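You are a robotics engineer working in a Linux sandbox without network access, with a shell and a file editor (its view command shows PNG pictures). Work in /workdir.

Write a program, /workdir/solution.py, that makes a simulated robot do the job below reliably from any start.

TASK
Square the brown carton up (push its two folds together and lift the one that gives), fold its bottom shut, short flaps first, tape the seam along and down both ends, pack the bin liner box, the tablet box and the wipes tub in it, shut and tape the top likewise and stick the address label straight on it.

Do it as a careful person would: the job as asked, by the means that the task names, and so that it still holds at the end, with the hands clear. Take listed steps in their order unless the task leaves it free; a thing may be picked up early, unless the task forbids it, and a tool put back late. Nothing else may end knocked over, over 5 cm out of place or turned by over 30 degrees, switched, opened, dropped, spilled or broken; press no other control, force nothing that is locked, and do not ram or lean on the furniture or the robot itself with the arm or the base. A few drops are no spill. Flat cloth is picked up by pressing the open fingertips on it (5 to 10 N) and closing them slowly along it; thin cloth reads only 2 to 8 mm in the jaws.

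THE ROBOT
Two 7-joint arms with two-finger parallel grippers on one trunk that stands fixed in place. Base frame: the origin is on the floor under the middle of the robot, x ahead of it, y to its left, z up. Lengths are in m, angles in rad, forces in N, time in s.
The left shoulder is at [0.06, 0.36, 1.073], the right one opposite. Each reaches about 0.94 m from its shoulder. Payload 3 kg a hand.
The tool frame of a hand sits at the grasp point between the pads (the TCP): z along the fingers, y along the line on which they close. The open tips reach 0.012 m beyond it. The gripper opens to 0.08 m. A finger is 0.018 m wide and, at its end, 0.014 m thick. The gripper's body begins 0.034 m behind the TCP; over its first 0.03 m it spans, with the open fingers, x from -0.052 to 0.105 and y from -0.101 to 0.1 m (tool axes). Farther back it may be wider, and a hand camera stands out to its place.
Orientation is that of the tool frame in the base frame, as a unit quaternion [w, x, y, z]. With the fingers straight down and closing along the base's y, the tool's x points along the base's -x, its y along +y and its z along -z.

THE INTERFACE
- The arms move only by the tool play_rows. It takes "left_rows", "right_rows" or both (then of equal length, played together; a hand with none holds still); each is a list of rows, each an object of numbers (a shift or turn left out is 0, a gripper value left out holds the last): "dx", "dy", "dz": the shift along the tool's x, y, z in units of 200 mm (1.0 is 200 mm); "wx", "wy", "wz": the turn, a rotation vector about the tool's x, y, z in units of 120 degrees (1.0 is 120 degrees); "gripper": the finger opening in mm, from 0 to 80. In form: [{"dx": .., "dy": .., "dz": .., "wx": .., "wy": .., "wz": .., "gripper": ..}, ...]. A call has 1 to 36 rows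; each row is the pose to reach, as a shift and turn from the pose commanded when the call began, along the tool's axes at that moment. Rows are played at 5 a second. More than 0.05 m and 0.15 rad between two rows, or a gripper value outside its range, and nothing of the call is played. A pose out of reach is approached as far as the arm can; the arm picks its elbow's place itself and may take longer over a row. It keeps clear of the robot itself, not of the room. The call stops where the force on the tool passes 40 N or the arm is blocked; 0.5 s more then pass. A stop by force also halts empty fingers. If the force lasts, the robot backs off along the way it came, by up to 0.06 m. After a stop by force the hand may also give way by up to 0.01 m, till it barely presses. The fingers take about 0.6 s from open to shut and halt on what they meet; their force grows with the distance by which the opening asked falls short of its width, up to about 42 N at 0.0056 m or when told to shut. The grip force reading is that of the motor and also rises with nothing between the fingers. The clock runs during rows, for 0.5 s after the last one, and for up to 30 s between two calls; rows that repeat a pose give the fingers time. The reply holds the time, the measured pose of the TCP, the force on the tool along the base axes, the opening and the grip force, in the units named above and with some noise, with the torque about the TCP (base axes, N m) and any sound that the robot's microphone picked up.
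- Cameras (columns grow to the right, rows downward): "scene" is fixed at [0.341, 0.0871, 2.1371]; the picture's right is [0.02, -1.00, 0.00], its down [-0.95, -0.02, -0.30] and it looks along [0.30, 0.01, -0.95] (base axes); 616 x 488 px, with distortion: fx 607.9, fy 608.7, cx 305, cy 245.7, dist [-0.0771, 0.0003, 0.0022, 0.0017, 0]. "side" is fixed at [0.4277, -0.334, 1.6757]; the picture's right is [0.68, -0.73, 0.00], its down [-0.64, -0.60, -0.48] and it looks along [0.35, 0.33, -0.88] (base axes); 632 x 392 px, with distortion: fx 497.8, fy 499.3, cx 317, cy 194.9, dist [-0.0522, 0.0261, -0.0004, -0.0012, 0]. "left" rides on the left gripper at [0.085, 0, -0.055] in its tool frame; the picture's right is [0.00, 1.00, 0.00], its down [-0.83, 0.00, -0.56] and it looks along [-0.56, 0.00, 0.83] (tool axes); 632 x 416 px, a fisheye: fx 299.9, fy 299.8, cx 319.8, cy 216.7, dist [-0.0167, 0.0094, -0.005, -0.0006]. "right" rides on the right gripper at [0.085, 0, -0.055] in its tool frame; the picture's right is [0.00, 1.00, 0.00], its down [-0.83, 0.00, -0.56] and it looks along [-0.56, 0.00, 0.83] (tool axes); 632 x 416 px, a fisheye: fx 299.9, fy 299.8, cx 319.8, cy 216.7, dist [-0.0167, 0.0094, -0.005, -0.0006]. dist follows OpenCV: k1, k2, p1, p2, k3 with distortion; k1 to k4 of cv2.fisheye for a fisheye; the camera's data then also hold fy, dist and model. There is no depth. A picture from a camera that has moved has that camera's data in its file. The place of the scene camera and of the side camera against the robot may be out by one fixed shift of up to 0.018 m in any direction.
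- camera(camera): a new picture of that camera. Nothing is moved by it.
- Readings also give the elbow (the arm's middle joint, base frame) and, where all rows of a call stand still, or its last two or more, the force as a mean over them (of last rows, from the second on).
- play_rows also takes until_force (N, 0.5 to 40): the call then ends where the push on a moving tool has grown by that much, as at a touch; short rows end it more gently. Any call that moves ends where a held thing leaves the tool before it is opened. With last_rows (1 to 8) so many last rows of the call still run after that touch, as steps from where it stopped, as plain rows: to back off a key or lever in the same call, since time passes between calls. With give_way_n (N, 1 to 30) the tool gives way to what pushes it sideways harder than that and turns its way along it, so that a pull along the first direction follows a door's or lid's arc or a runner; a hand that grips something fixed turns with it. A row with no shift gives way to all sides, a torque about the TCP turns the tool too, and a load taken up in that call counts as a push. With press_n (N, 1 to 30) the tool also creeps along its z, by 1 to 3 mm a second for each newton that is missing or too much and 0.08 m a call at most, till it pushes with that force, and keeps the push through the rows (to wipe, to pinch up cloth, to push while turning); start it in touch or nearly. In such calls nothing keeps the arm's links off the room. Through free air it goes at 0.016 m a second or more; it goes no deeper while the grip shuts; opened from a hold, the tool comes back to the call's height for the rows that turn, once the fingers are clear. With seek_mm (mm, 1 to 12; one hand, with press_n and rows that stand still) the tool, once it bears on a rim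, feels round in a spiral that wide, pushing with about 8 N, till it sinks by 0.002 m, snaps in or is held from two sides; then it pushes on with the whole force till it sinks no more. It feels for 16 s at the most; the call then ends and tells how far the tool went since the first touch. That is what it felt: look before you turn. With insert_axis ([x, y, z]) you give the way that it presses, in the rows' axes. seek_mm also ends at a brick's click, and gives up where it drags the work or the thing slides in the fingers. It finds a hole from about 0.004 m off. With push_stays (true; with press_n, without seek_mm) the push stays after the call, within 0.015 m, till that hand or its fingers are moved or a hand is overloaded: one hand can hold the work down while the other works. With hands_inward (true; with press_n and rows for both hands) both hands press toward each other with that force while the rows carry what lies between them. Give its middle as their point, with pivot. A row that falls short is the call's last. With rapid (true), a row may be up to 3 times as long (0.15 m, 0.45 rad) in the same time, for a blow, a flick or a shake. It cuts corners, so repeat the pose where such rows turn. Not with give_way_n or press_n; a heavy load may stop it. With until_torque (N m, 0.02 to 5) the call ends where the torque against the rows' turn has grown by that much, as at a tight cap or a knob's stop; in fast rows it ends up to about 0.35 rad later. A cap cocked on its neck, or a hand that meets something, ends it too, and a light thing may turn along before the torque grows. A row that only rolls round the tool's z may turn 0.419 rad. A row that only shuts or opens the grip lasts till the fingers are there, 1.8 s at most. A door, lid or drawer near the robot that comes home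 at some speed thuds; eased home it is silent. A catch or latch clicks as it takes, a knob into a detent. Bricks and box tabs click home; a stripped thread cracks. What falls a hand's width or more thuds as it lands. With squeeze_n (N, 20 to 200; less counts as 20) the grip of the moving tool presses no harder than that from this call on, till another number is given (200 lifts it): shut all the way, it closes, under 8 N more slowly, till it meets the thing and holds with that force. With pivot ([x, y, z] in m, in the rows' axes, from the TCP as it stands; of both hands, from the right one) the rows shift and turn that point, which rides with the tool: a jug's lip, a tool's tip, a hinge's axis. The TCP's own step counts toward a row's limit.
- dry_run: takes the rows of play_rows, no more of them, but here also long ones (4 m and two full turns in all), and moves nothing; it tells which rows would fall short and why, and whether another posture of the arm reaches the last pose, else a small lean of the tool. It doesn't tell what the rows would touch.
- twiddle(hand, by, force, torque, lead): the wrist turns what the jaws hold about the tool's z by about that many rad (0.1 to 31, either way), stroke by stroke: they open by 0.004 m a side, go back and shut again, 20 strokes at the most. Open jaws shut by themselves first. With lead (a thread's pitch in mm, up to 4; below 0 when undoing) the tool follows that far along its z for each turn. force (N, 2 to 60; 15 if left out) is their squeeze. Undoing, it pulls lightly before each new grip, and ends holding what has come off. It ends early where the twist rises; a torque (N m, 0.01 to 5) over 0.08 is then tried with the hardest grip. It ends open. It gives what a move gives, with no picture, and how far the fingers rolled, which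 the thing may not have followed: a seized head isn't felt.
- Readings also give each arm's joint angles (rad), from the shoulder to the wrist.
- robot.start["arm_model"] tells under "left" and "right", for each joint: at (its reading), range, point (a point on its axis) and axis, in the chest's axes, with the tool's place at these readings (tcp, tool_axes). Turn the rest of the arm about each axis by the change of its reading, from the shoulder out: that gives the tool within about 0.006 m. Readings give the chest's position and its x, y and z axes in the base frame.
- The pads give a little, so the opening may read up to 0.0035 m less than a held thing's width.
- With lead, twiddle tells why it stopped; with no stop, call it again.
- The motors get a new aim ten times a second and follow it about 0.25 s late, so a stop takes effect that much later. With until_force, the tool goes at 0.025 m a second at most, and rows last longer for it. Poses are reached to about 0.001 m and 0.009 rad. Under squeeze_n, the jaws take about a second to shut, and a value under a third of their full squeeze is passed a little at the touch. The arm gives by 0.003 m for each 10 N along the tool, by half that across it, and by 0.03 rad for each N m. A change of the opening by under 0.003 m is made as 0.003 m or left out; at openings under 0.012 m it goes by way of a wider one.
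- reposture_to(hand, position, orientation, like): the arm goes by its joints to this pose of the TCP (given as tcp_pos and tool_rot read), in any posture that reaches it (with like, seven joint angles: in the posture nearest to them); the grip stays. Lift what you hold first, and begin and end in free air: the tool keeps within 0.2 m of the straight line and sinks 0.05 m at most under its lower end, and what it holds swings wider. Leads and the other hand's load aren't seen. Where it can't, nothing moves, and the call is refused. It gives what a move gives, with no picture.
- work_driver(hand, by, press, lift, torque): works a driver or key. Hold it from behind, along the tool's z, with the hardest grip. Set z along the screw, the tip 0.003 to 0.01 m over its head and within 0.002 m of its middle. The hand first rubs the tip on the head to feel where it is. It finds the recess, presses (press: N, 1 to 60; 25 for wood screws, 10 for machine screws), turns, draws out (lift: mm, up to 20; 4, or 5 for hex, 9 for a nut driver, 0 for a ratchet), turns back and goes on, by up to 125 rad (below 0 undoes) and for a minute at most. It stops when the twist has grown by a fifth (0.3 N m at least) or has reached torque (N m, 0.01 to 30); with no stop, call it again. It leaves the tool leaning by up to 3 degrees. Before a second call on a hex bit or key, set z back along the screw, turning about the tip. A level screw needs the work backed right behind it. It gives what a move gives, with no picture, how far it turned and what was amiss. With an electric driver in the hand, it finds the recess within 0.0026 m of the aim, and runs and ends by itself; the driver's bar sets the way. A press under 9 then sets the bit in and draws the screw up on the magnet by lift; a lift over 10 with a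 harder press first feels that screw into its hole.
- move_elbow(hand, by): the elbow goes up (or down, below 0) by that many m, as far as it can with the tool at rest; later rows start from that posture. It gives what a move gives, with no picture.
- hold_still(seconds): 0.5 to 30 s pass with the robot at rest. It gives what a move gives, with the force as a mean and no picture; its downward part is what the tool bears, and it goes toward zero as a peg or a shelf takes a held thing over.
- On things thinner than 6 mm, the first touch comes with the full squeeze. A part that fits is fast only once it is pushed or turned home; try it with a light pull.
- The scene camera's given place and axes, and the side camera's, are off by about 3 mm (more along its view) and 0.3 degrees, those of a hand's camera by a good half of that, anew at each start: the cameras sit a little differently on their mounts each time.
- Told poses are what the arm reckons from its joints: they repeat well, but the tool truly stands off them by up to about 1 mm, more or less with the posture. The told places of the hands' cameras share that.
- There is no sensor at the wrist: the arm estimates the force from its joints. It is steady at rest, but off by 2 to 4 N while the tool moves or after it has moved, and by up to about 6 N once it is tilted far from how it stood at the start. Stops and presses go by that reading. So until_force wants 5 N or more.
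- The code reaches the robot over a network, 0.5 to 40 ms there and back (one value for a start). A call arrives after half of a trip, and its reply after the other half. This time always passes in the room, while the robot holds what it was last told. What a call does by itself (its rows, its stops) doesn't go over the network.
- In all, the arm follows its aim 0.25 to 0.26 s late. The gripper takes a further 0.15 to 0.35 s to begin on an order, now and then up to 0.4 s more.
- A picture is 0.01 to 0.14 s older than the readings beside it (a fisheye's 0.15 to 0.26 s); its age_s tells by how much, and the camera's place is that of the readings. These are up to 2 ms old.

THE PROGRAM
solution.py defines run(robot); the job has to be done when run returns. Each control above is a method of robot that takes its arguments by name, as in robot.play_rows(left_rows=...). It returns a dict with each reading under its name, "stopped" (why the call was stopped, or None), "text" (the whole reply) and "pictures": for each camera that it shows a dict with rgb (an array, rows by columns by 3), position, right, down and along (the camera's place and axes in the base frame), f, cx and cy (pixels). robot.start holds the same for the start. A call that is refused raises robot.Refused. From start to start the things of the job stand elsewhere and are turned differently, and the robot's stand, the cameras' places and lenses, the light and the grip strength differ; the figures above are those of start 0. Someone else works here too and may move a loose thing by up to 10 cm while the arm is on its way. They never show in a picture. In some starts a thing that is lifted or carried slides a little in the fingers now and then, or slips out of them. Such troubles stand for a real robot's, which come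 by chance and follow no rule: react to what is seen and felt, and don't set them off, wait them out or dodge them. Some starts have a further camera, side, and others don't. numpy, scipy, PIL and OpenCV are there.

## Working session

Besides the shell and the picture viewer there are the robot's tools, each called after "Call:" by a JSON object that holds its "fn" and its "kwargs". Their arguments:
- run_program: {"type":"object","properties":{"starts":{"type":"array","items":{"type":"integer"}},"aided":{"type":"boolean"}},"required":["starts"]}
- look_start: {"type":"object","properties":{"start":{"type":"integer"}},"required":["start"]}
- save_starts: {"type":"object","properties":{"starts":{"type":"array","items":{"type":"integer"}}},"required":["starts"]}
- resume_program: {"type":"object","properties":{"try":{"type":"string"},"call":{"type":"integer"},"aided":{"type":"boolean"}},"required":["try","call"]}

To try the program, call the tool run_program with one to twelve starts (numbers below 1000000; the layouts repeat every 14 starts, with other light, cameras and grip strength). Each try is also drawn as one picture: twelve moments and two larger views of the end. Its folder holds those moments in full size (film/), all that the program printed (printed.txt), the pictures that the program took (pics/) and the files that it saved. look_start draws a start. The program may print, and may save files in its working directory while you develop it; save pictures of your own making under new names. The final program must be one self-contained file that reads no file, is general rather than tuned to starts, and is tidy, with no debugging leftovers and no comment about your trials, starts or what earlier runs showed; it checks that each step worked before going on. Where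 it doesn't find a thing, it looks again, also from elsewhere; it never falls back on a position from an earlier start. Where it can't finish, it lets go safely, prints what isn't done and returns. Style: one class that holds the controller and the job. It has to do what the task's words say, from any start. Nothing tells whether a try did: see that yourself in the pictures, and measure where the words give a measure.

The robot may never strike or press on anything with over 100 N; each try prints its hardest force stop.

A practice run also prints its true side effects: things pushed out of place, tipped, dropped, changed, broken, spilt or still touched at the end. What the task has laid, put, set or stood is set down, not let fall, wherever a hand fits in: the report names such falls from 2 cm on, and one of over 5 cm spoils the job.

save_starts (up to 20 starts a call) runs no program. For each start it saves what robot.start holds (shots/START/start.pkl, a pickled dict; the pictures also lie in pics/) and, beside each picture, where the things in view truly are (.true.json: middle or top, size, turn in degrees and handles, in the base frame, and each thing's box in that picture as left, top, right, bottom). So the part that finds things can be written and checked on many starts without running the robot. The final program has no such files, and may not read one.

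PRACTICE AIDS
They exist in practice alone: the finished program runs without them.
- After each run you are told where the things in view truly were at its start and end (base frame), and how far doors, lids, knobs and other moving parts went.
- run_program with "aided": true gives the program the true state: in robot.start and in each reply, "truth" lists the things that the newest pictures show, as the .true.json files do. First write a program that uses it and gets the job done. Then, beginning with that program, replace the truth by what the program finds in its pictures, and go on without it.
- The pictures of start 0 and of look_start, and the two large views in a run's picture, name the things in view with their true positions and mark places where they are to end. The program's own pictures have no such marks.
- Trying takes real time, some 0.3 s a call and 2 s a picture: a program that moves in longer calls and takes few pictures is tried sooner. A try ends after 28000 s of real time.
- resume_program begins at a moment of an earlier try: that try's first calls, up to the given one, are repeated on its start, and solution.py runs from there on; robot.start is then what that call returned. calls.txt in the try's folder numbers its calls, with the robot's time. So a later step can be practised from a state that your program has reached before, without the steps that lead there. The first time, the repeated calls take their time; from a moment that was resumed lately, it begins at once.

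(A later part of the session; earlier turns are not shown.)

```bash
cd /workdir/dev; wc -l p/*.py; cat p/a_head.py
```

```text
  471 p/a_head.py
  212 p/b_ctl.py
  137 p/c_goods.py
  175 p/d_square.py
   93 p/e_flaps.py
  188 p/f_tape.py
   69 p/g_label.py
   60 p/z_run.py
 1405 total
"""Square, tape, pack, shut and label a carton with two arms and their hand cameras.

Lengths are in metres and angles in degrees. A pose is a pair (position, axes) in the base frame.
A place on the table is an array (x, y, yaw, ...); that of a loose thing goes on with its length, width and height.
"""
import itertools

import cv2
import numpy as np
from scipy.spatial.transform import Rotation

LEFT, RIGHT = "left", "right"
SIDE = {LEFT: 1, RIGHT: -1}
X, Y, UP = np.eye(3)
DOWN = np.diag([-1.0, 1.0, -1.0])
TABLE = 0.75
BENCH_X = 0.66

# The carton, measured between its creases.
LENGTH, WIDTH, WALL, FLAP, CARD = 0.22, 0.15, 0.101, 0.076, 0.0035
HALF_LENGTH, HALF_WIDTH, HALF_TUBE = LENGTH / 2 + CARD, WIDTH / 2 + CARD, WALL / 2 + FLAP

# Colours as (hue, tolerance of the hue, least saturation).
COLOURS = {"brown": (32, 12, 0.21), "amber": (32, 12, 0.57), "red": (0, 14, 0.4),
           "green": (135, 30, 0.33), "blue": (215, 22, 0.36), "yellow": (52, 9, 0.42)}
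LINER, TABLET, TUB, LABEL, GUN = "bin liner box", "tablet box", "wipes tub", "address label", "tape gun"
# Length, width and height of each thing: as it should stand, then as it may lie after a fall.
SIZES = {LINER: [(0.105, 0.045, 0.045), (0.045, 0.045, 0.105)], TUB: [(0.048, 0.048, 0.071), (0.071, 0.048, 0.048)],
         TABLET: [(0.075, 0.042, 0.05), (0.075, 0.05, 0.042), (0.05, 0.042, 0.075)],
         LABEL: [(0.114, 0.076, 0.075)], GUN: [(0.307, 0.125, 0.058)]}
# How each is packed: left, near, lean of the hand, tilt of the thing, the edge it lands on, depth of the floor.
PACKING = {LINER: (-0.012, 0.061, 24, 32, 0.0225, 0.095), TABLET: (-0.028, -0.012, 28, -5, -0.021, 0.099),
           TUB: (0.039, 0.0, 0, 0, 0.024, 0.099)}
# The tape gun in its own axes (ahead, left, up, from the handle's middle), and how the hand takes it.
ROLLER, ROLL, GUN_HOLD = np.array([(0.235, -0.034, 0.001), (0.126, 0.025, 0.0), (0.058, 0.001, 0.0)])
TONES = {LINER: "green", TABLET: "blue", TUB: "tub", LABEL: "label", GUN: "red"}


def unit(v):
    return np.asarray(v, float) / np.linalg.norm(v)


def sin(degrees):
    return np.sin(np.radians(degrees))


def cos(degrees):
    return np.cos(np.radians(degrees))


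def heading(yaw):
    return np.array([cos(yaw), sin(yaw), 0.0])


def wrap(degrees, period=360):
    return (degrees + period / 2) % period - period / 2


def spot(place, z=TABLE):
    return np.array([place[0], place[1], z])


def turn(axis, degrees):
    return Rotation.from_rotvec(np.asarray(axis) * np.radians(degrees)).as_matrix()


def facing(z, x):
    """Axes with the given z and with x as near to the given one as it can be."""
    z = unit(z)
    x = unit(x - z * np.dot(x, z))
    return np.column_stack([x, np.cross(z, x), z])


def shifted(pose, by):
    return pose[0] + by, pose[1]


def split(hand, axes):
    """Axes as a lean from straight down and a twist within the range of that hand's wrist."""
    _, _, z, w = Rotation.from_matrix(axes @ DOWN).as_quat()
    twist = SIDE[hand] * (110 - (110 - SIDE[hand] * np.degrees(2 * np.arctan2(z, w))) % 360)
    lean = Rotation.from_matrix(axes @ DOWN @ turn(UP, -twist)).as_rotvec(degrees=True)
    return np.array([lean[0], lean[1], twist])


def join(angles):
    return Rotation.from_rotvec([angles[0], angles[1], 0], degrees=True).as_matrix() @ turn(UP, angles[2]) @ DOWN


def block(centre, *edges):
    """The corners of the solid that these three edges span."""
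    return centre + np.array(list(itertools.product((-0.5, 0.5), repeat=3))) @ np.array(edges)


def drum(foot, radius, height):
    ring = foot + radius * np.array([heading(a) for a in range(0, 360, 12)])
    return np.vstack([ring, ring + UP * height])


def thing_shape(name, place):
    """The convex solids that show the colour of a thing."""
    ahead, left = heading(place[2]), heading(place[2] + 90)
    if name == GUN:
        return [block(spot(place, 0.779) + ahead * 0.005, ahead * 0.13, left * 0.022, UP * 0.03),
                drum(spot(place, 0.808) + ahead * 0.126 + left * 0.025, 0.035, 0.001)]
    length, width, height = place[3:]
    if name == TUB and length > height:
        return [spot(place, TABLE + 0.023) + drum(-UP * length / 2, 0.023, length) @ facing(ahead, left).T]
    if name == TUB:
        return [np.vstack([drum(spot(place), 0.022, 0), drum(spot(place, TABLE + height - 0.01), width / 2, 0.01)])]
    if name == LABEL:
        return [block(spot(place, TABLE + height), ahead * length, left * width, UP * 0.0004)]
    return [block(spot(place, TABLE + height / 2), ahead * length, left * width, UP * height)]


def gun_frame(place):
    """The origin and axes of the gun lying anyhow; place holds that origin and a rotation vector."""
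    return place[:3], Rotation.from_rotvec(place[3:], degrees=True).as_matrix()


def gun_shape(place):
    """The gun's handle, roll and roller."""
    origin, axes = gun_frame(place)
    parts = [block(X * 0.005, X * 0.13, Y * 0.021, UP * 0.029), drum(ROLL - UP * 0.025, 0.053, 0.053),
             drum(ROLLER - UP * 0.025, 0.012, 0.048)]
    return [origin + part @ axes.T for part in parts]


def handle_shape(hold, pose):
    """The gun's handle in a hand; hold is where the hand is along and above it, its pitch, and two sideways errors."""
    axes = pose[1] @ DOWN @ turn(Y, -hold[2]) @ turn(UP, hold[4])
    middle = pose[0] + axes @ (0.0105 - hold[0], hold[3], -hold[1])
    sizes = ((0.124, 0.022, 0.021), (0.124, 0.016, 0.029), (0.13, 0.016, 0.021))
    return [np.vstack([block(middle, *(axes * size).T) for size in sizes])]


def tube_shape(place):
    """The lying carton; place holds its middle, the way to the fold that gives and how far it is opened."""
    across, axis = heading(place[2]), heading(place[2] + 90)
    rise, face = across * cos(place[3]) + UP * sin(place[3]), across * sin(place[3]) - UP * cos(place[3])
    middle = spot(place, TABLE + CARD) + UP * WIDTH / 2 * sin(place[3])
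    solids = []
    for side in (1, -1):
        for way, span, out, offset, reach in ((across, LENGTH, UP, rise * WIDTH, HALF_TUBE),
                                              (rise, WIDTH, face, across * LENGTH, HALF_TUBE - 0.004)):
            centre = middle + side * (offset + out * CARD) / 2
            solids += [block(centre, way * span, axis * WALL, out * CARD),
                       block(centre, way * (span - 0.006), axis * 2 * reach, out * CARD)]
    return solids


def carton_shape(place, top):
    """The standing carton; place holds its middle, yaw and shear and how far four flaps are folded in."""
    ahead, left = heading(place[2]), heading(place[2] + 90 + place[3])
    solids = [block(spot(place, (TABLE + top) / 2), ahead * 2 * HALF_LENGTH, left * 2 * HALF_WIDTH, UP * (top - TABLE))]
    flaps = [(left, WIDTH, ahead * 0.214, 0), (-left, WIDTH, ahead * 0.214, 0),
             (ahead, LENGTH, left * 0.144, 0.004), (-ahead, LENGTH, left * 0.144, 0.004)]
    for (out, span, crease, sunk), angle in zip(flaps, place[4:]):
        leaf, face = UP * cos(angle) - out * sin(angle), UP * sin(angle) + out * cos(angle)
        hinge = spot(place, top - sunk) + out * (span + CARD) / 2
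        solids.append(block(hinge + leaf * FLAP / 2, crease, leaf * FLAP, face * CARD))
    return solids


def rays(picture, pixels):
    """Directions in the base frame that these pixels of a fisheye picture look along."""
    offset = (np.asarray(pixels, float) - (picture["cx"], picture["cy"])) / (picture["f"], picture["fy"])
    radius = angle = np.hypot(*offset.T) + 1e-9
    for _ in range(5):
        angle = radius / np.polyval([*picture["dist"][::-1], 1], angle ** 2)
    local = np.column_stack([offset * (np.sin(angle) / radius)[:, None], np.cos(angle)])
    return local @ picture["axes"]


def pixels_of(picture, points):
    local = (points - picture["position"]) @ picture["axes"].T
    radius = np.hypot(*local[:, :2].T) + 1e-9
    angle = np.arctan2(radius, local[:, 2])
    scale = angle * np.polyval([*picture["dist"][::-1], 1], angle ** 2) / radius
    return local[:, :2] * scale[:, None] * (picture["f"], picture["fy"]) + (picture["cx"], picture["cy"])


def ground(picture, pixels, z):
    """Where these pixels meet the level plane at height z."""
    direction = rays(picture, pixels)
    return picture["position"] + direction * ((z - picture["position"][2]) / np.minimum(direction[:, 2:], -1e-6))


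def develop(picture):
    """Add white-balanced colours to a picture, and the part that the hand itself doesn't hide."""
    rgb = cv2.GaussianBlur(picture["rgb"].astype(np.float32), (0, 0), 0.7) + 1
    level = rgb.mean(2, keepdims=True)
    grey = (level[..., 0] > 0.7 * np.percentile(level, 60)) & (np.abs(rgb / level - 1).max(2) < 0.15)
    rows, columns = np.indices(grey.shape)
    below, aside = rows - picture["cy"], np.abs(columns - picture["cx"])
    free = (np.hypot(below, aside) < 300) & (below < 170) & ((below < 62) | (aside < 88)) & (rows > 1)
    hsv = cv2.cvtColor(rgb / np.median(rgb[grey], 0), cv2.COLOR_RGB2HSV)
    axes = np.array([picture["right"], picture["down"], picture["along"]])
    return {**picture, "axes": axes, "hsv": hsv, "free": free}


def remounted(picture, mount):
    """The picture with its camera turned and shifted on its mount."""
    return {**picture, "position": picture["position"] + mount[3:] @ picture["axes"],
            "axes": Rotation.from_rotvec(mount[:3], degrees=True).as_matrix() @ picture["axes"]}


def filled(mask, least=30):
    """The convex hulls of the larger patches of a mask."""
    result = np.zeros(mask.shape, np.uint8)
    for contour in cv2.findContours(mask.astype(np.uint8), cv2.RETR_EXTERNAL, cv2.CHAIN_APPROX_SIMPLE)[0]:
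        if cv2.contourArea(contour) > least:
            cv2.fillConvexPoly(result, cv2.convexHull(contour), 1)
    return result > 0


def paint(picture, colour):
    """The mask of a colour. The label is what is pale on the dark feeder, the tub what is yellow and the lid beside it."""
    hue, saturation, value = cv2.split(picture["hsv"])
    pale = (saturation < 0.15) & (value > 0.5)
    if colour == "pale":
        return pale
    if colour == "label":
        rows, columns = np.nonzero(picture["free"] & (value < 0.62) & (saturation < 0.55))
        over = on_table(ground(picture, np.column_stack([columns, rows]), TABLE), 0.05)
        dark = np.zeros(hue.shape, bool)
        dark[rows[over], columns[over]] = True
        return filled(dark, 1200) & pale & (value > 0.8)
    if colour == "tub":
        side = filled(paint(picture, "yellow"))
        distance = cv2.distanceTransform(np.uint8(~side), cv2.DIST_L2, 3)
        near, around = (pale & (distance < reach) for reach in (30, 90))
        if not near.any():
            return side
        tub = cv2.erode(np.uint8(side | (near & (value > 0.95 * np.percentile(value[near], 95)))), np.ones((3, 3)))
        rest = cv2.erode(np.uint8(~side & (~pale | (distance > 130) | (value < np.median(value[around])))), np.ones((7, 7)))
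        return filled(cv2.watershed(cv2.GaussianBlur(picture["rgb"], (0, 0), 0.7), np.int32(2 * tub + rest)) == 2)
    middle, tolerance, least = COLOURS[colour]
    least += 0.28 * np.maximum(0.9 - value, 0) * (colour in ("brown", "amber"))
    return (np.abs(wrap(hue - middle)) < tolerance) & (saturation > least) & (value > 0.16)


def sample(picture, points):
    """Hue, saturation and value where these points show."""
    pixels = np.float32(pixels_of(picture, np.array(points)))
    return cv2.remap(picture["hsv"], pixels[None], None, cv2.INTER_LINEAR)[0].T


def on_table(points, margin=0.0):
    return np.all(np.abs(points[:, :2] - (0.91, -0.095)) < np.array([0.39, 0.655]) - margin, axis=1)


def patches(picture, mask, z):
    """The middles of the largest patches of a mask that lie over the table, if they are at height z."""
    _, _, stats, middles = cv2.connectedComponentsWithStats((mask & picture["free"]).astype(np.uint8))
    order = [i for i in np.argsort(-stats[:, cv2.CC_STAT_AREA]) if i and stats[i, cv2.CC_STAT_AREA] > 60]
    points = ground(picture, middles[order].reshape(-1, 2), z)
    return points[on_table(points)][:2]


def miss(picture, directions, solids):
    """By how many pixels each direction misses the solids; below zero inside their outline."""
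    least = np.ones(len(directions))
    for corners in solids:
        seen = corners - picture["position"]
        local = seen @ facing(seen.mean(0), picture["axes"][0])
        ring = seen[cv2.convexHull((local[:, :2] / local[:, 2:]).astype(np.float32), returnPoints=False)[:, 0]]
        normals = np.cross(ring, np.roll(ring, 1, 0))
        normals /= np.linalg.norm(normals, axis=1, keepdims=True) + 1e-12
        least = np.minimum(least, (directions @ normals.T).max(1))
    return least * picture["f"]


def match(pictures, masks, shape, guesses, spread, reach=25):
    """Fit the outline of shape(place, picture) to the masks. Gives the best place and its score, up to 1."""
    views = []
    for picture, mask in zip(pictures, masks):
        contours = cv2.findContours(mask.astype(np.uint8), cv2.RETR_EXTERNAL, cv2.CHAIN_APPROX_NONE)[0]
        contours = [c for c in contours if len(c) > 24]
        solid = cv2.drawContours(np.zeros(mask.shape, np.uint8), contours, -1, 1, cv2.FILLED)
        edge = np.vstack([np.zeros((0, 2), int)] + [c[::2, 0] for c in contours])
        grid = np.argwhere(picture["free"][::3, ::3])[:, ::-1] * 3
        views.append((picture, rays(picture, edge[picture["free"][edge[:, 1], edge[:, 0]]]),
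                      rays(picture, grid), solid[grid[:, 1], grid[:, 0]]))

    def errors(place, margin, near):
        return np.concatenate([miss(p, edge, shape(place, p)) for p, edge in near]) + 0.5 + 0.3 * margin

    def refine(guess):
        near = [(p, edge[np.abs(miss(p, edge, shape(guess, p))) < 60]) for p, edge, _, _ in views]
        change, nudges = np.zeros(len(guess) + 1), np.eye(len(guess) + 1)
        for scale in np.geomspace(reach, 1.2, 16):
            error, *nudged = [errors(guess + c[:-1] * spread, c[-1], near) for c in (change, *(change + 0.01 * nudges))]
            slopes = (np.array(nudged) - error) / 0.01
            weighted = slopes * 0.1 / (1 + (error / scale) ** 2) ** 2
            change -= np.linalg.solve(weighted @ slopes.T + nudges, weighted @ error + change)
        return guess + change[:-1] * spread

    def score(place):
        gaps = np.concatenate([miss(p, grid, shape(place, p)) for p, _, grid, _ in views])
        shown = np.concatenate([view[3] for view in views])
        inner, outer = shown[(gaps < -1.5) & (gaps > -8)], shown[(gaps > 1.5) & (gaps < 8)]
        return inner.mean() - outer.mean() if min(len(inner), len(outer)) > 15 else 0.0

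    places = [refine(guess) for guess in np.array(guesses, float)]
    return max([(None, 0.0)] + [(place, score(place)) for place in places], key=lambda result: result[1])


def match_gun(pictures):
    """Try the gun in every attitude wherever red shows in several pictures, and fit the likeliest."""
    def votes(masks, points):
        count = 0
        for picture, mask in zip(pictures, masks):
            columns, rows = pixels_of(picture, points.reshape(-1, 3)).astype(int).T
            blurred = cv2.GaussianBlur(np.float32(mask & picture["free"]), (0, 0), 4)
            count += blurred[rows.clip(0, mask.shape[0] - 1), columns.clip(0, mask.shape[1] - 1)]
        return count.reshape(points.shape[:-1])

    reds, ambers = ([paint(picture, colour) for picture in pictures] for colour in ("red", "amber"))
    middles = np.array([point for z in np.arange(0.76, 1.02, 0.015) for p, red in zip(pictures, reds) for point in patches(p, red, z)])
    if not middles.size:
        return None, 0.0
    turns = Rotation.from_euler("xyz", list(itertools.product(range(0, 360, 30), range(-80, 81, 16), range(0, 360, 12))), degrees=True)
    handle, rim = (turns.as_matrix() @ part.T for part in (np.outer(np.linspace(-0.05, 0.05, 5), X),
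                                                           np.vstack([drum(ROLL, 0.044, 0)[:30:6], ROLLER])))
    guesses = []
    for middle in middles[np.argsort(-votes(reds, middles))[:10]]:
        worth = votes(reds, middle + handle.swapaxes(1, 2)).mean(1) + votes(ambers, middle + rim.swapaxes(1, 2)).mean(1)
        guesses += [(worth[i], *middle, *turns[i].as_rotvec(degrees=True)) for i in np.argsort(-worth)[:3]]
    return match(pictures, [red | amber for red, amber in zip(reds, ambers)], lambda place, _: gun_shape(place),
                 [guess[1:] for guess in sorted(guesses)[-8:]], np.array([0.02] * 3 + [15] * 3))


def lattice(*limits):
    return np.array(list(itertools.product(*(np.linspace(a, b, int((b - a) / 0.012) + 2) for a, b in limits))))


BODY = np.vstack([lattice((-0.021, 0.021), (-0.101, 0.101), (-0.05, -0.034)),
                  lattice((-0.03, 0.03), (-0.101, 0.101), (-0.105, -0.055)),
                  lattice((-0.052, -0.028), (-0.016, 0.016), (-0.078, -0.045)),
                  lattice((0.07, 0.105), (-0.012, 0.012), (-0.08, -0.048)),
                  *(drum(-UP * z, 0.046, -0.02) for z in (0.11, 0.15, 0.19))])
FINGER = np.vstack([lattice((-0.009, 0.009), (0, 0.014), (-0.01, 0.012)),
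                    lattice((-0.009, 0.009), (0, 0.026), (-0.034, -0.016))])


def hand_points(pose, opening):
    finger = FINGER + Y * opening / 2
    return pose[0] + np.vstack([BODY, finger, finger * (1, -1, 1)]) @ pose[1].T


def footprints(name, place):
    """Upright boxes (middle, yaw, half length, half width, height) that hold a thing."""
    if name == GUN:
        parts = [(0.005, 0, 0.066, 0.012, 0.045), (0.126, 0.025, 0.05, 0.05, 0.06), (0.2, -0.01, 0.05, 0.04, 0.06)]
    elif name == LABEL:
        parts = [(0.015, 0, 0.073, 0.06, 0.078)]
    else:
        parts = [(0, 0, place[3] / 2, place[4] / 2, place[5])]
    return [(spot(place) + heading(place[2]) * u + heading(place[2] + 90) * v, place[2], *rest) for u, v, *rest in parts]


def room(points, boxes):
    """The least distance of the points from the boxes; below zero if one is inside."""
    least = 1.0
    for middle, yaw, half_length, half_width, height in boxes:
        local = (points - middle) @ turn(UP, yaw)
        beyond = np.column_stack([np.abs(local[:, :2]), local[:, 2]]) - (half_length, half_width, height)
        least = min(least, (np.linalg.norm(np.maximum(beyond, 0), axis=1) + np.minimum(beyond.max(1), 0)).min())
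    return least


def stretch(hand, pose):
    """How far the wrist is from the shoulder: the arm is straight at 0.72. Gives 1 if the wrist can't turn so far."""
    wrist = pose[0] - 0.21 * pose[1][:, 2] - (0.06, 0.36 * SIDE[hand], 1.073)
    roll = SIDE[hand] * (split(hand, pose[1])[2] - np.degrees(np.arctan2(wrist[1], wrist[0])))
    local = wrist @ pose[1]
    return np.hypot(np.hypot(*local[:2]) - 0.088, local[2]) if -210 < roll < 110 else 1.0


def lifted(hand, pose, height):
    """The pose raised to that height, or as far towards it as the arm reaches."""
    poses = [shifted(pose, UP * rise) for rise in np.linspace(max(height - pose[0][2], 0), 0, 10)]
    return next((pose for pose in poses if stretch(hand, pose) < 0.718), poses[0])


def leaning(out, degrees, camera=1):
    """Axes of a hand that leans towards out, with its camera on that side or, at -1, on the other."""
    return facing(-UP * cos(degrees) - out * sin(degrees), camera * (out * cos(degrees) - UP * sin(degrees)))


def held_at(point, axes, part):
    """The pose that brings a part of the hand, given in the tool's axes, to a point."""
    return point - axes @ part, axes


def touching(point, normal, axes):
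    """The pose that sets the foremost corners of the shut fingertips on a point of a face."""
    corners = np.array([(x, y, 0.012) for x in (-0.009, 0.009) for y in (-0.014, 0.014)])
    depth = corners @ axes.T @ normal
    return held_at(point, axes, corners[depth < depth.min() + 1e-4].mean(0))


def backstop_pose(fold, across, lean, height=None):
    """The open fingertips stand against the fold of the lying carton that doesn't give."""
    height = 0.002 + 0.018 * sin(lean) if height is None else height
    return held_at(fold + UP * height, leaning(-across, lean, -1), (0.009, 0, 0.012))


def hook_pose(fold, across, angle, inset=0.0):
    """One open finger hooks the fold that gives, with the carton opened by this angle."""
    ahead = np.cross(UP, across) * -np.sign(across[1])
    lean, radius = np.interp(angle, (6, 25), (18, 26)), WIDTH - inset
    along, back = ahead * sin(lean) - UP * cos(lean), -ahead * cos(lean) - UP * sin(lean)
    x, outward = back * cos(28) - across * sin(28), across * cos(28) + back * sin(28)
    reach = LENGTH + radius * cos(angle) + CARD * sin(angle) * (angle < 90)
    height = radius * sin(angle) + np.interp(angle, (15, 40), (0.01, 0.007)) - 0.08 * sin(28) * sin(lean)
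    return fold + across * reach + UP * height - x * 0.009 - outward * 0.04 - along * 0.012, facing(along, x)


def clasp_poses(middle, axis, half_span, pitch, lean):
    """The fingertips of both hands face each other along the axis, pitched about it."""
    return {hand: held_at(middle + axis * side * half_span, turn(axis, pitch) @ leaning(axis * side, lean), (-0.009, 0, 0.012))
            for hand, side in SIDE.items()}


def grasp_pose(place, grip):
    """A grip is (twist against the thing, lean, sideways tilt, shift along the thing, depth below its top)."""
    twist, lean, tilt, shift, depth = grip
    along = heading(place[2] + twist)
    return spot(place, TABLE + place[5] - depth) + along * shift, turn(along, tilt) @ leaning(along, lean, -1)


def grip_width(place, grip):
    return place[3 if grip[0] % 180 == 90 else 4]


def is_tipped(name, place):
    return abs(place[5] - SIZES[name][0][2]) > 0.015


def righted(place, grip):
    """The place and grip of a thing after a quarter turn about the line that the jaws close on."""
    twist, lean, tilt, shift, depth = grip
    return place[[0, 1, 2, 5, 4, 3]], (twist, lean - 90, tilt, depth - place[5] / 2, place[3] / 2 - shift)


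def gun_grips(home):
    """Ways to take a fallen gun: the hand's pose in the gun's axes, the opening, a cost, and where to set it down.

    Lying flat it goes straight home; upside down it is stood on its edge; from its edge it is tipped flat.
    """
    level = turn(UP, home[2])
    for pitch, tilt, along in itertools.product((-15, 0, 15), range(-30, 31, 10), (0.055, 0.025)):
        axes, cost = turn(Y, pitch) @ DOWN, abs(pitch) / 20 + (tilt / 12) ** 2 + (along < 0.04)
        yield (X * along, turn(X, tilt) @ axes), 0.045, cost, (spot(home, 0.779) + level[:, 0] * along, level @ axes)
        if along < 0.04:
            yield (X * along, turn(X, tilt + 180) @ axes), 0.045, cost, (np.array([0.64, -0.38, 0.895]), facing(heading(40), UP + heading(130) * 0.9))
    for yaw, tilt, side in itertools.product(range(0, 360, 10), (-12, 0, 12), (1, -1)):
        axes = turn(UP, yaw) @ turn(X, tilt + 90 * side) @ DOWN
        yield (ROLL - axes[:, 2] * 0.028, axes), 0.08, (tilt / 8) ** 2, (np.array([0.74, -0.42, 0.83]), turn(X, 45 * side) @ DOWN)


def label_pose(tips, ahead, pitch):
    return held_at(tips, facing(ahead * cos(pitch) - UP * sin(pitch), np.cross(UP, ahead)), (0, 0, 0.012))


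def tries(trouble, count=3):
    """Count attempts; a loop over them that isn't left early ends in this trouble."""
    yield from range(count)
    raise RuntimeError(trouble)
```

```bash
cd /workdir/dev; cat p/b_ctl.py p/c_goods.py
```

```text
class CartonPacker:
    """The controller of both arms and the job that they do."""

    def __init__(self, robot):
        self.robot = robot
        self.state = dict(robot.start)
        self.aim = {hand: self.pose(hand) for hand in SIDE}
        self.mounts = {hand: np.zeros(6) for hand in SIDE}
        self.places = {}
        self.carton = np.array([0.68, -0.04, -90, 2])
        self.top = TABLE + 0.01
        self.bench = None
        self.hold = GUN_HOLD
        self.gun_home = None
        self.strip_whole = False
        self.lifted = set()
        self.put_down = None

    # The arms

    def pose(self, hand):
        w, x, y, z = self.state[hand + "_tool_rot"]
        return np.array(self.state[hand + "_tcp_pos"]), Rotation.from_quat([x, y, z, w]).as_matrix()

    def force(self, hand):
        return np.array(self.state[hand + "_force"])

    def opening(self, hand):
        return self.state[hand + "_gripper_width"]

    def in_step(self, paths, step, swing):
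        """Cut the hands' paths into rows such that the hands pass their n-th poses together."""
        count = max(map(len, paths.values()))
        ways = {hand: np.array([np.r_[position, split(hand, axes)]
                                for position, axes in [self.aim[hand], *path] + path[-1:] * (count - len(path))])
                for hand, path in paths.items()}
        legs = np.diff(list(ways.values()), axis=1)
        needed = np.maximum(np.linalg.norm(legs[..., :3], axis=2) / step,
                            (np.linalg.norm(legs[..., 3:5], axis=2) + np.abs(legs[..., 5])) / swing)
        stages = np.concatenate([np.linspace(i, i + 1, int(n) + 2)[1:] for i, n in enumerate(needed.max(0))])
        rows = {hand: np.column_stack([np.interp(stages, range(count + 1), c) for c in way.T]) for hand, way in ways.items()}
        return {hand: [(row[:3], join(row[3:])) for row in rows[hand]] for hand in paths}

    def row(self, hand, pose, grip):
        position, axes = self.aim[hand]
        numbers = np.r_[axes.T @ (pose[0] - position) / 0.2,
                        Rotation.from_matrix(axes.T @ pose[1]).as_rotvec(degrees=True) / 120]
        row = dict(zip(("dx", "dy", "dz", "wx", "wy", "wz"), numbers.tolist()))
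        return row if grip is None else {**row, "gripper": float(np.clip(grip * 1000, 0, 80))}

    def play(self, paths, grips=None, step=0.045, swing=8.0, **options):
        """Lead the hands through their lists of poses. Tells whether a touch that was asked for ended it."""
        poses = self.in_step(paths, step, swing)
        for first in range(0, max(map(len, poses.values())), 36):
            part = {hand: poses[hand][first:first + 36] for hand in poses}
            rows = {hand + "_rows": [self.row(hand, pose, (grips or {}).get(hand)) for pose in part[hand]] for hand in part}
            self.state.update(self.robot.play_rows(**rows, **options))
            stopped = self.state["stopped"]
            strayed = stopped or "press_n" in options or "out of reach" in self.state["text"]
            self.aim.update({hand: self.pose(hand) if strayed else part[hand][-1] for hand in part})
            if stopped and "left the tool" in stopped:
                self.put_down = None
            elif stopped and "until_force" in options:
                return True
            if stopped:
                raise RuntimeError(f"the arm was stopped: {stopped}")
        return False

    def play_both(self, moments, **options):
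        return self.play({hand: [moment[hand] for moment in moments] for hand in moments[0]}, **options)

    def nudge(self, hand, by, **options):
        return self.play({hand: [shifted(self.aim[hand], by)]}, **options)

    def jaws(self, hand, opening, **options):
        self.play({hand: [self.aim[hand]]}, {hand: opening}, **options)
        return self.opening(hand)

    def release(self, hand, opening):
        self.put_down = None
        self.jaws(hand, opening, squeeze_n=200)

    def wait(self, seconds):
        self.state.update(self.robot.hold_still(seconds=seconds))

    def settle(self, paths, grips=None, **options):
        """Go through poses in free air, come to rest, and reckon further moves from where the hands then are."""
        count = max(map(len, paths.values())) + 2
        self.play({hand: path + path[-1:] * (count - len(path)) for hand, path in paths.items()}, grips, **options)
        self.aim.update({hand: self.pose(hand) for hand in paths})
        if any(np.linalg.norm(self.aim[hand][0] - path[-1][0]) > 0.015 for hand, path in paths.items()):
            raise RuntimeError("a pose is out of reach")

    def travel(self, goals, grips=None, over=None):
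        """Go up, across and down; by default high enough to pass the carton."""
        over = over or max(self.top + FLAP + 0.06, 0.93)
        self.settle({hand: [lifted(hand, self.aim[hand], over), lifted(hand, goal, over), goal] for hand, goal in goals.items()}, grips)

    # Looking

    def picture(self, hand):
        picture = develop(self.robot.camera(camera=hand)["pictures"][hand])
        return {**remounted(picture, self.mounts[hand]), "hand": hand}

    def pictures_from(self, goals):
        self.travel(goals, {hand: 0.08 for hand in goals})
        return [self.picture(hand) for hand in goals]

    def front_views(self, z):
        return {hand: (spot(self.carton, z) + Y * side * 0.14 - X * 0.12, DOWN) for hand, side in SIDE.items()}

    def side_views(self, z, ahead=0.0):
        return {hand: (spot(self.carton, z) + Y * side * 0.17 + X * ahead, leaning(Y * side, 15)) for hand, side in SIDE.items()}

    def match_carton(self, pictures, shape, guesses, spread):
        """Fit the carton where it is thought to be, else wherever its colour shows."""
        masks = [paint(picture, "brown") for picture in pictures]
        best = match(pictures, masks, shape, guesses, np.array(spread, float))
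        middles = [point for p, m in zip(pictures, masks) for point in patches(p, m, (TABLE + self.top) / 2)[:1]]
        if best[1] > 0.8 or not middles:
            return best
        others = [np.r_[np.mean(middles, 0)[:2], guesses[0][2] + yaw, guesses[0][3:]] for yaw in (0, 25, -25, 55, -55, 90)]
        return max(best, match(pictures, masks, shape, others, np.array(spread, float)), key=lambda result: result[1])

    def find_carton(self, shape, guesses, spread, front=False):
        for rise, ahead in ((0.16, 0), (0.18, 0.04), (0.23, -0.05)):
            z = max(self.top, 0.84) + rise
            pictures = self.pictures_from(self.front_views(z)) if front else []
            pictures += self.pictures_from(self.side_views(z, ahead))
            place, score = self.match_carton(pictures, shape, guesses, spread)
            if score > 0.72:
                self.carton = place
                return pictures
        raise RuntimeError("the carton isn't found as it should be")

    def find_tube(self, *angles):
        """Find the lying carton, opened by about one of these angles."""
        guesses = [np.r_[self.carton[:3], angle] for angle in angles]
        pictures = self.find_carton(lambda place, _: tube_shape(place), guesses, (0.05, 0.05, 20, 0.3 if angles == (2,) else 15))
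        self.top = TABLE + 2 * CARD + WIDTH * sin(self.carton[3])
        return pictures

    def find_standing(self, long_flaps, short_flaps, front=False):
        """Find the standing carton, with each flap folded in by about one of these angles."""
        guesses = [np.r_[self.carton[:4], angles] for angles in itertools.product(long_flaps, long_flaps, short_flaps, short_flaps)]
        doubts = [0.1 if flaps == (90,) else 8 for flaps in (long_flaps, long_flaps, short_flaps, short_flaps)]
        return self.find_carton(lambda place, _: carton_shape(place, self.top), guesses, (0.05, 0.05, 20, 3, *doubts), front)

    def spot_thing(self, name, picture):
        """Look for a loose thing in one picture and note its place. Tells whether it is there."""
        def fit(size):
            if name == GUN:
                guesses = [np.r_[(point - heading(yaw) * ahead)[:2], yaw] for point in patches(picture, mask, 0.8)
                           for yaw in (0, 45, -45) for ahead in (0, 0.126)]
            else:
                middles = patches(picture, mask, TABLE + size[2] * (1 if name == LABEL else 0.6))
                guesses = [np.r_[point[:2], yaw] for point in middles for yaw in (0, 45, -45, 90)]
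            place, score = match([picture], [mask], lambda place, _: thing_shape(name, np.r_[place, size]),
                                 [known[:3]] + guesses, np.array([0.03, 0.03, 30]))
            return score - 0.05 * (size != tuple(known[3:])), place, size

        mask, known = paint(picture, TONES[name]), self.places.get(name, np.r_[0.7, 0, 0, SIZES[name][0]])
        score, place, size = max(map(fit, SIZES[name] if name in self.lifted else SIZES[name][:1]), key=lambda result: result[0])
        if score > 0.65:
            self.places[name] = np.r_[place[:2], wrap(place[2], 360 if name == GUN else 180), size]
        return score > 0.65

    def survey(self, hand, names):
        """Find loose things on that hand's side of the table, from one place after another."""
        for x, y, z in ((0.6, 0.32, 1.1), (0.78, 0.3, 1.03), (0.7, 0.42, 1.05), (0.66, 0.18, 1.07), (0.54, 0.3, 1.0)):
            if names:
                picture, = self.pictures_from({hand: (np.array([x, y * SIDE[hand], z]), leaning(-X, 8))})
                names = [name for name in names if not self.spot_thing(name, picture)]
        if names:
            raise RuntimeError("not found: " + ", ".join(names))

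    def calibrate(self, pictures):
        """Learn how the cameras sit on their mounts from several views of the flat carton."""
        def shape(numbers, picture):
            true = remounted(picture, numbers[4:10] if picture["hand"] == LEFT else numbers[10:])
            return [picture["position"] + (corners - true["position"]) @ true["axes"].T @ picture["axes"]
                    for corners in tube_shape(numbers)]

        numbers, score = match(pictures, [paint(picture, "brown") for picture in pictures], shape,
                               [np.r_[self.carton, np.zeros(12)]],
                               np.array([0.01, 0.01, 3, 0.3] + ([0.2] * 3 + [0.002] * 3) * 2), reach=6)
        if score > 0.85:
            self.carton = numbers[:4]
            self.mounts = {LEFT: numbers[4:10], RIGHT: numbers[10:]}
        return score > 0.85

    def slot_shade(self, pictures, yaw):
        """How bright the carton is where the slots between its flaps are if the fold towards yaw gives."""
        line = spot(self.carton, TABLE + 0.01) + np.outer(np.r_[-0.115:-0.06:8j, 0.06:0.115:8j], heading(yaw + 90))
        shades = []
        for picture in pictures:
            values = [sample(picture, line - heading(yaw) * offset)[2].mean() for offset in np.arange(0.028, 0.043, 0.001)]
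            shades.append(min(values) / max(*values, 1e-3))
        return np.mean(shades)

    def find_everything(self):
        for _ in range(3):
            pictures = self.find_tube(2)
            pictures += self.pictures_from(self.front_views(1.09))
            pictures += self.pictures_from(self.side_views(0.9))
            if self.calibrate(pictures):
                break
        self.carton[2] = wrap(min(self.carton[2], self.carton[2] + 180, key=lambda yaw: self.slot_shade(pictures[:4], yaw)))
        self.survey(LEFT, [LINER, TABLET, TUB, LABEL])
        self.survey(RIGHT, [GUN])

    # The goods

    def obstacles(self, but):
        boxes = [box for name, place in self.places.items() if name != but for box in footprints(name, place)]
        if self.top < TABLE + 0.05:
            return boxes + [(spot(self.carton), self.carton[2], (LENGTH + WIDTH) / 2, HALF_TUBE, 0.012)]
        return boxes + [(spot(self.carton), self.carton[2], HALF_LENGTH, 0.135, self.top + FLAP - TABLE)]

    def merit(self, name, place, grip):
        """How well the left hand can take a thing at that place with that grip; below zero if it can't."""
        pose = grasp_pose(place, grip)
        reach = max(stretch(LEFT, shifted(pose, UP * rise)) for rise in (0, 0.2))
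        if reach > 0.717:
            return -1.0
        width = grip_width(place, grip)
        points = hand_points(pose, min(width + 0.024, 0.08))
        space = min(room(points, self.obstacles(name)), points[:, 2].min() - TABLE, 0.015) - 0.004
        doubt = 30 * max(reach - 0.685, 0) + abs(grip[2]) / 8 + abs(grip[1]) / 100 + 30 * abs(grip[3]) + 8 * (width > 0.07)
        return space / (1 + doubt)

    def packing_grips(self, name, place):
        twists = [] if is_tipped(name, place) else range(0, 360, 30 if name == TUB else 180)
        return [(twist, PACKING[name][2], 0, 0, 0.007) for twist in twists]

    def moving_grips(self, name, place):
        if is_tipped(name, place):
            grips = itertools.product(range(0, 360, 90 if name == LINER else 180), range(40, 76, 5), [0], [place[3] / 2 - 0.016], [0.02])
            return [grip for grip in grips if hand_points(grasp_pose(*righted(place, grip)), 0.07)[:, 2].min() > TABLE + 0.01]
        twists = range(0, 360, {TUB: 30, TABLET: 90, LINER: 180}[name])
        shifts = (0, -0.02, 0.02) if name == LINER else (0,)
        return list(itertools.product(twists, (0, 15, 30, 40, 50), (0, -12, 12), shifts, (0.005, -0.002)))

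    def best_grip(self, name, place, grips):
        """The best of the grips that this function lists, and its merit."""
        return max([(None, 0.0)] + [(grip, self.merit(name, place, grip)) for grip in grips(name, place)], key=lambda result: result[1])

    def pick(self, name, grips):
        """Take a thing with the best of these grips and lift it. Gives that grip, or None if none is free."""
        for _ in tries(f"the {name} can't be picked up", 6):
            place = self.places[name]
            grip, _ = self.best_grip(name, place, grips)
            if grip is None:
                return None
            picture, = self.pictures_from({LEFT: shifted(grasp_pose(place, grip), UP * 0.07)})
            if not self.spot_thing(name, picture):
                self.survey(LEFT, [name])
                continue
            seen, width = self.places[name], grip_width(place, grip)
            seen[2] = place[2] + wrap(seen[2] - place[2], 180) * (name != TUB or is_tipped(name, seen))
            if np.linalg.norm((seen - place) * (1, 1, 0.001, 2, 2, 2)) > 0.012:
                continue
            self.play({LEFT: [shifted(grasp_pose(seen, grip), UP * 0.045)] * 4}, {LEFT: width + 0.024})
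            self.lifted.add(name)
            blocked = self.play({LEFT: [grasp_pose(seen, grip)]}, step=0.01, until_force=9)
            if not blocked and abs(self.jaws(LEFT, 0, squeeze_n=25) - width) < 0.01:
                self.put_down = lambda: self.set_down(name, seen, grip)
                self.play({LEFT: [shifted(self.aim[LEFT], UP * rise) for rise in (0.005, 0.015, 0.03, 0.12)]})
                return grip
            self.jaws(LEFT, width + 0.024)
            self.nudge(LEFT, UP * 0.08, step=0.02)

    def free_place(self, name, now, grip):
        """The roomiest place clear of the bench from which the thing can be packed."""
        boxes, best = self.obstacles(name), (0.0, now)
        enough = np.clip(0.8 * self.merit(name, now, grip), 0.001, 0.002)
        outline = lattice(*((-size / 2, size / 2) for size in now[3:5]), (0, 0))
        for x, y, yaw in itertools.product(np.arange(0.6, 0.81, 0.03), np.arange(self.bench + 0.32, 0.45, 0.03), range(0, 360, 30)):
            place = np.r_[x, y, yaw, now[3:]]
            space = min(room(outline @ turn(UP, -yaw) + spot(place), boxes), 0.06) - 0.015
            worth = space / (1 + np.linalg.norm((place - now)[:2]) + abs(wrap(yaw - now[2])) / 500)
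            if worth > best[0] and self.merit(name, place, grip) > enough and self.best_grip(name, place, self.packing_grips)[1] > 0.006:
                best = (worth, place)
        return best[1]

    def set_down(self, name, place, grip):
        pose = grasp_pose(place, grip)
        self.travel({LEFT: shifted(pose, UP * 0.025)})
        self.play({LEFT: [shifted(pose, -UP * 0.003)]}, step=0.004, until_force=6)
        self.release(LEFT, grip_width(place, grip) + 0.024)
        self.nudge(LEFT, UP * 0.08, step=0.02)
        self.places[name] = place

    def move_aside(self, name):
        """Move a thing to a free place, and stand it as it should stand if it has fallen over."""
        grip = self.pick(name, self.moving_grips)
        if grip is None:
            raise RuntimeError(f"there is no room to take the {name}")
        place = self.places[name]
        if is_tipped(name, place):
            place, grip = righted(place, grip)
        self.set_down(name, self.free_place(name, place, grip), grip)

    def packing_pose(self, name, share, rise):
        """The pose with the thing this high over its place, and this share of the way from the carton's middle."""
        left, near, lean, tilt, edge, floor = PACKING[name]
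        tilted = turn(self.left, tilt * share)
        position = self.on(left, near * share - edge, rise - floor) + tilted @ (self.near * edge + UP * (SIZES[name][0][2] - 0.007))
        return position, tilted @ leaning(self.left, lean, -1)

    def is_packed(self, name):
        """Look into the carton for a thing, lying below the rim."""
        picture, = self.pictures_from({LEFT: self.packing_pose(TABLET, 0, 0.23)})
        mask = paint(picture, "pale") | paint(picture, "yellow") if name == TUB else paint(picture, TONES[name])
        rows, columns = np.nonzero(cv2.erode(np.uint8(mask & picture["free"]), np.ones((15, 15) if name == TUB else (3, 3))))
        seen = (ground(picture, np.column_stack([columns, rows]), self.top) - spot(self.carton)) @ turn(UP, self.carton[2])
        return np.sum((np.abs(seen[:, 0]) < LENGTH / 2) & (np.abs(seen[:, 1]) < WIDTH / 2)) > 150

    def pack(self, name):
        for _ in tries(f"the {name} can't be taken as the carton needs it"):
            grip = self.pick(name, self.packing_grips)
            if grip is not None:
                break
            self.move_aside(name)
        above, final = self.packing_pose(name, 0, 0.2), self.packing_pose(name, 1, 0)
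        beside = shifted(above, self.left * 0.22)
        self.settle({LEFT: [lifted(LEFT, self.aim[LEFT], beside[0][2]), beside, above, above, self.packing_pose(name, 0, 0.1)]})
        way = [(0, 0.06), *((share, 0.06 - 0.052 * share) for share in np.linspace(0, 1, 9)[1:])]
        if not self.play({LEFT: [self.packing_pose(name, *stage) for stage in way]}, step=0.01, until_force=10):
            self.play({LEFT: [final]}, step=0.003, until_force=6)
        if self.aim[LEFT][0][2] > final[0][2] + 0.025:
            raise RuntimeError(f"the {name} doesn't go into the carton")
        self.release(LEFT, self.opening(LEFT) + 0.013)
        way = [(1, 0.025), *((share, 0.09 - 0.065 * share) for share in np.linspace(1, 0, 7)[1:]), (0, 0.21)]
        self.play({LEFT: [self.packing_pose(name, *stage) for stage in way]}, step=0.03)

    def pack_goods(self):
        self.find_standing((-42,), (0,))
        self.travel({RIGHT: (np.array([0.6, -0.42, 1.05]), DOWN)})
        for name in (LINER, TABLET, TUB):
            for _ in tries(f"the {name} isn't in the carton"):
                if name not in self.places or self.is_packed(name):
                    break
                self.nudge(LEFT, self.left * 0.25)
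                self.pack(name)
            self.places.pop(name, None)
        self.nudge(LEFT, self.left * 0.25)
```

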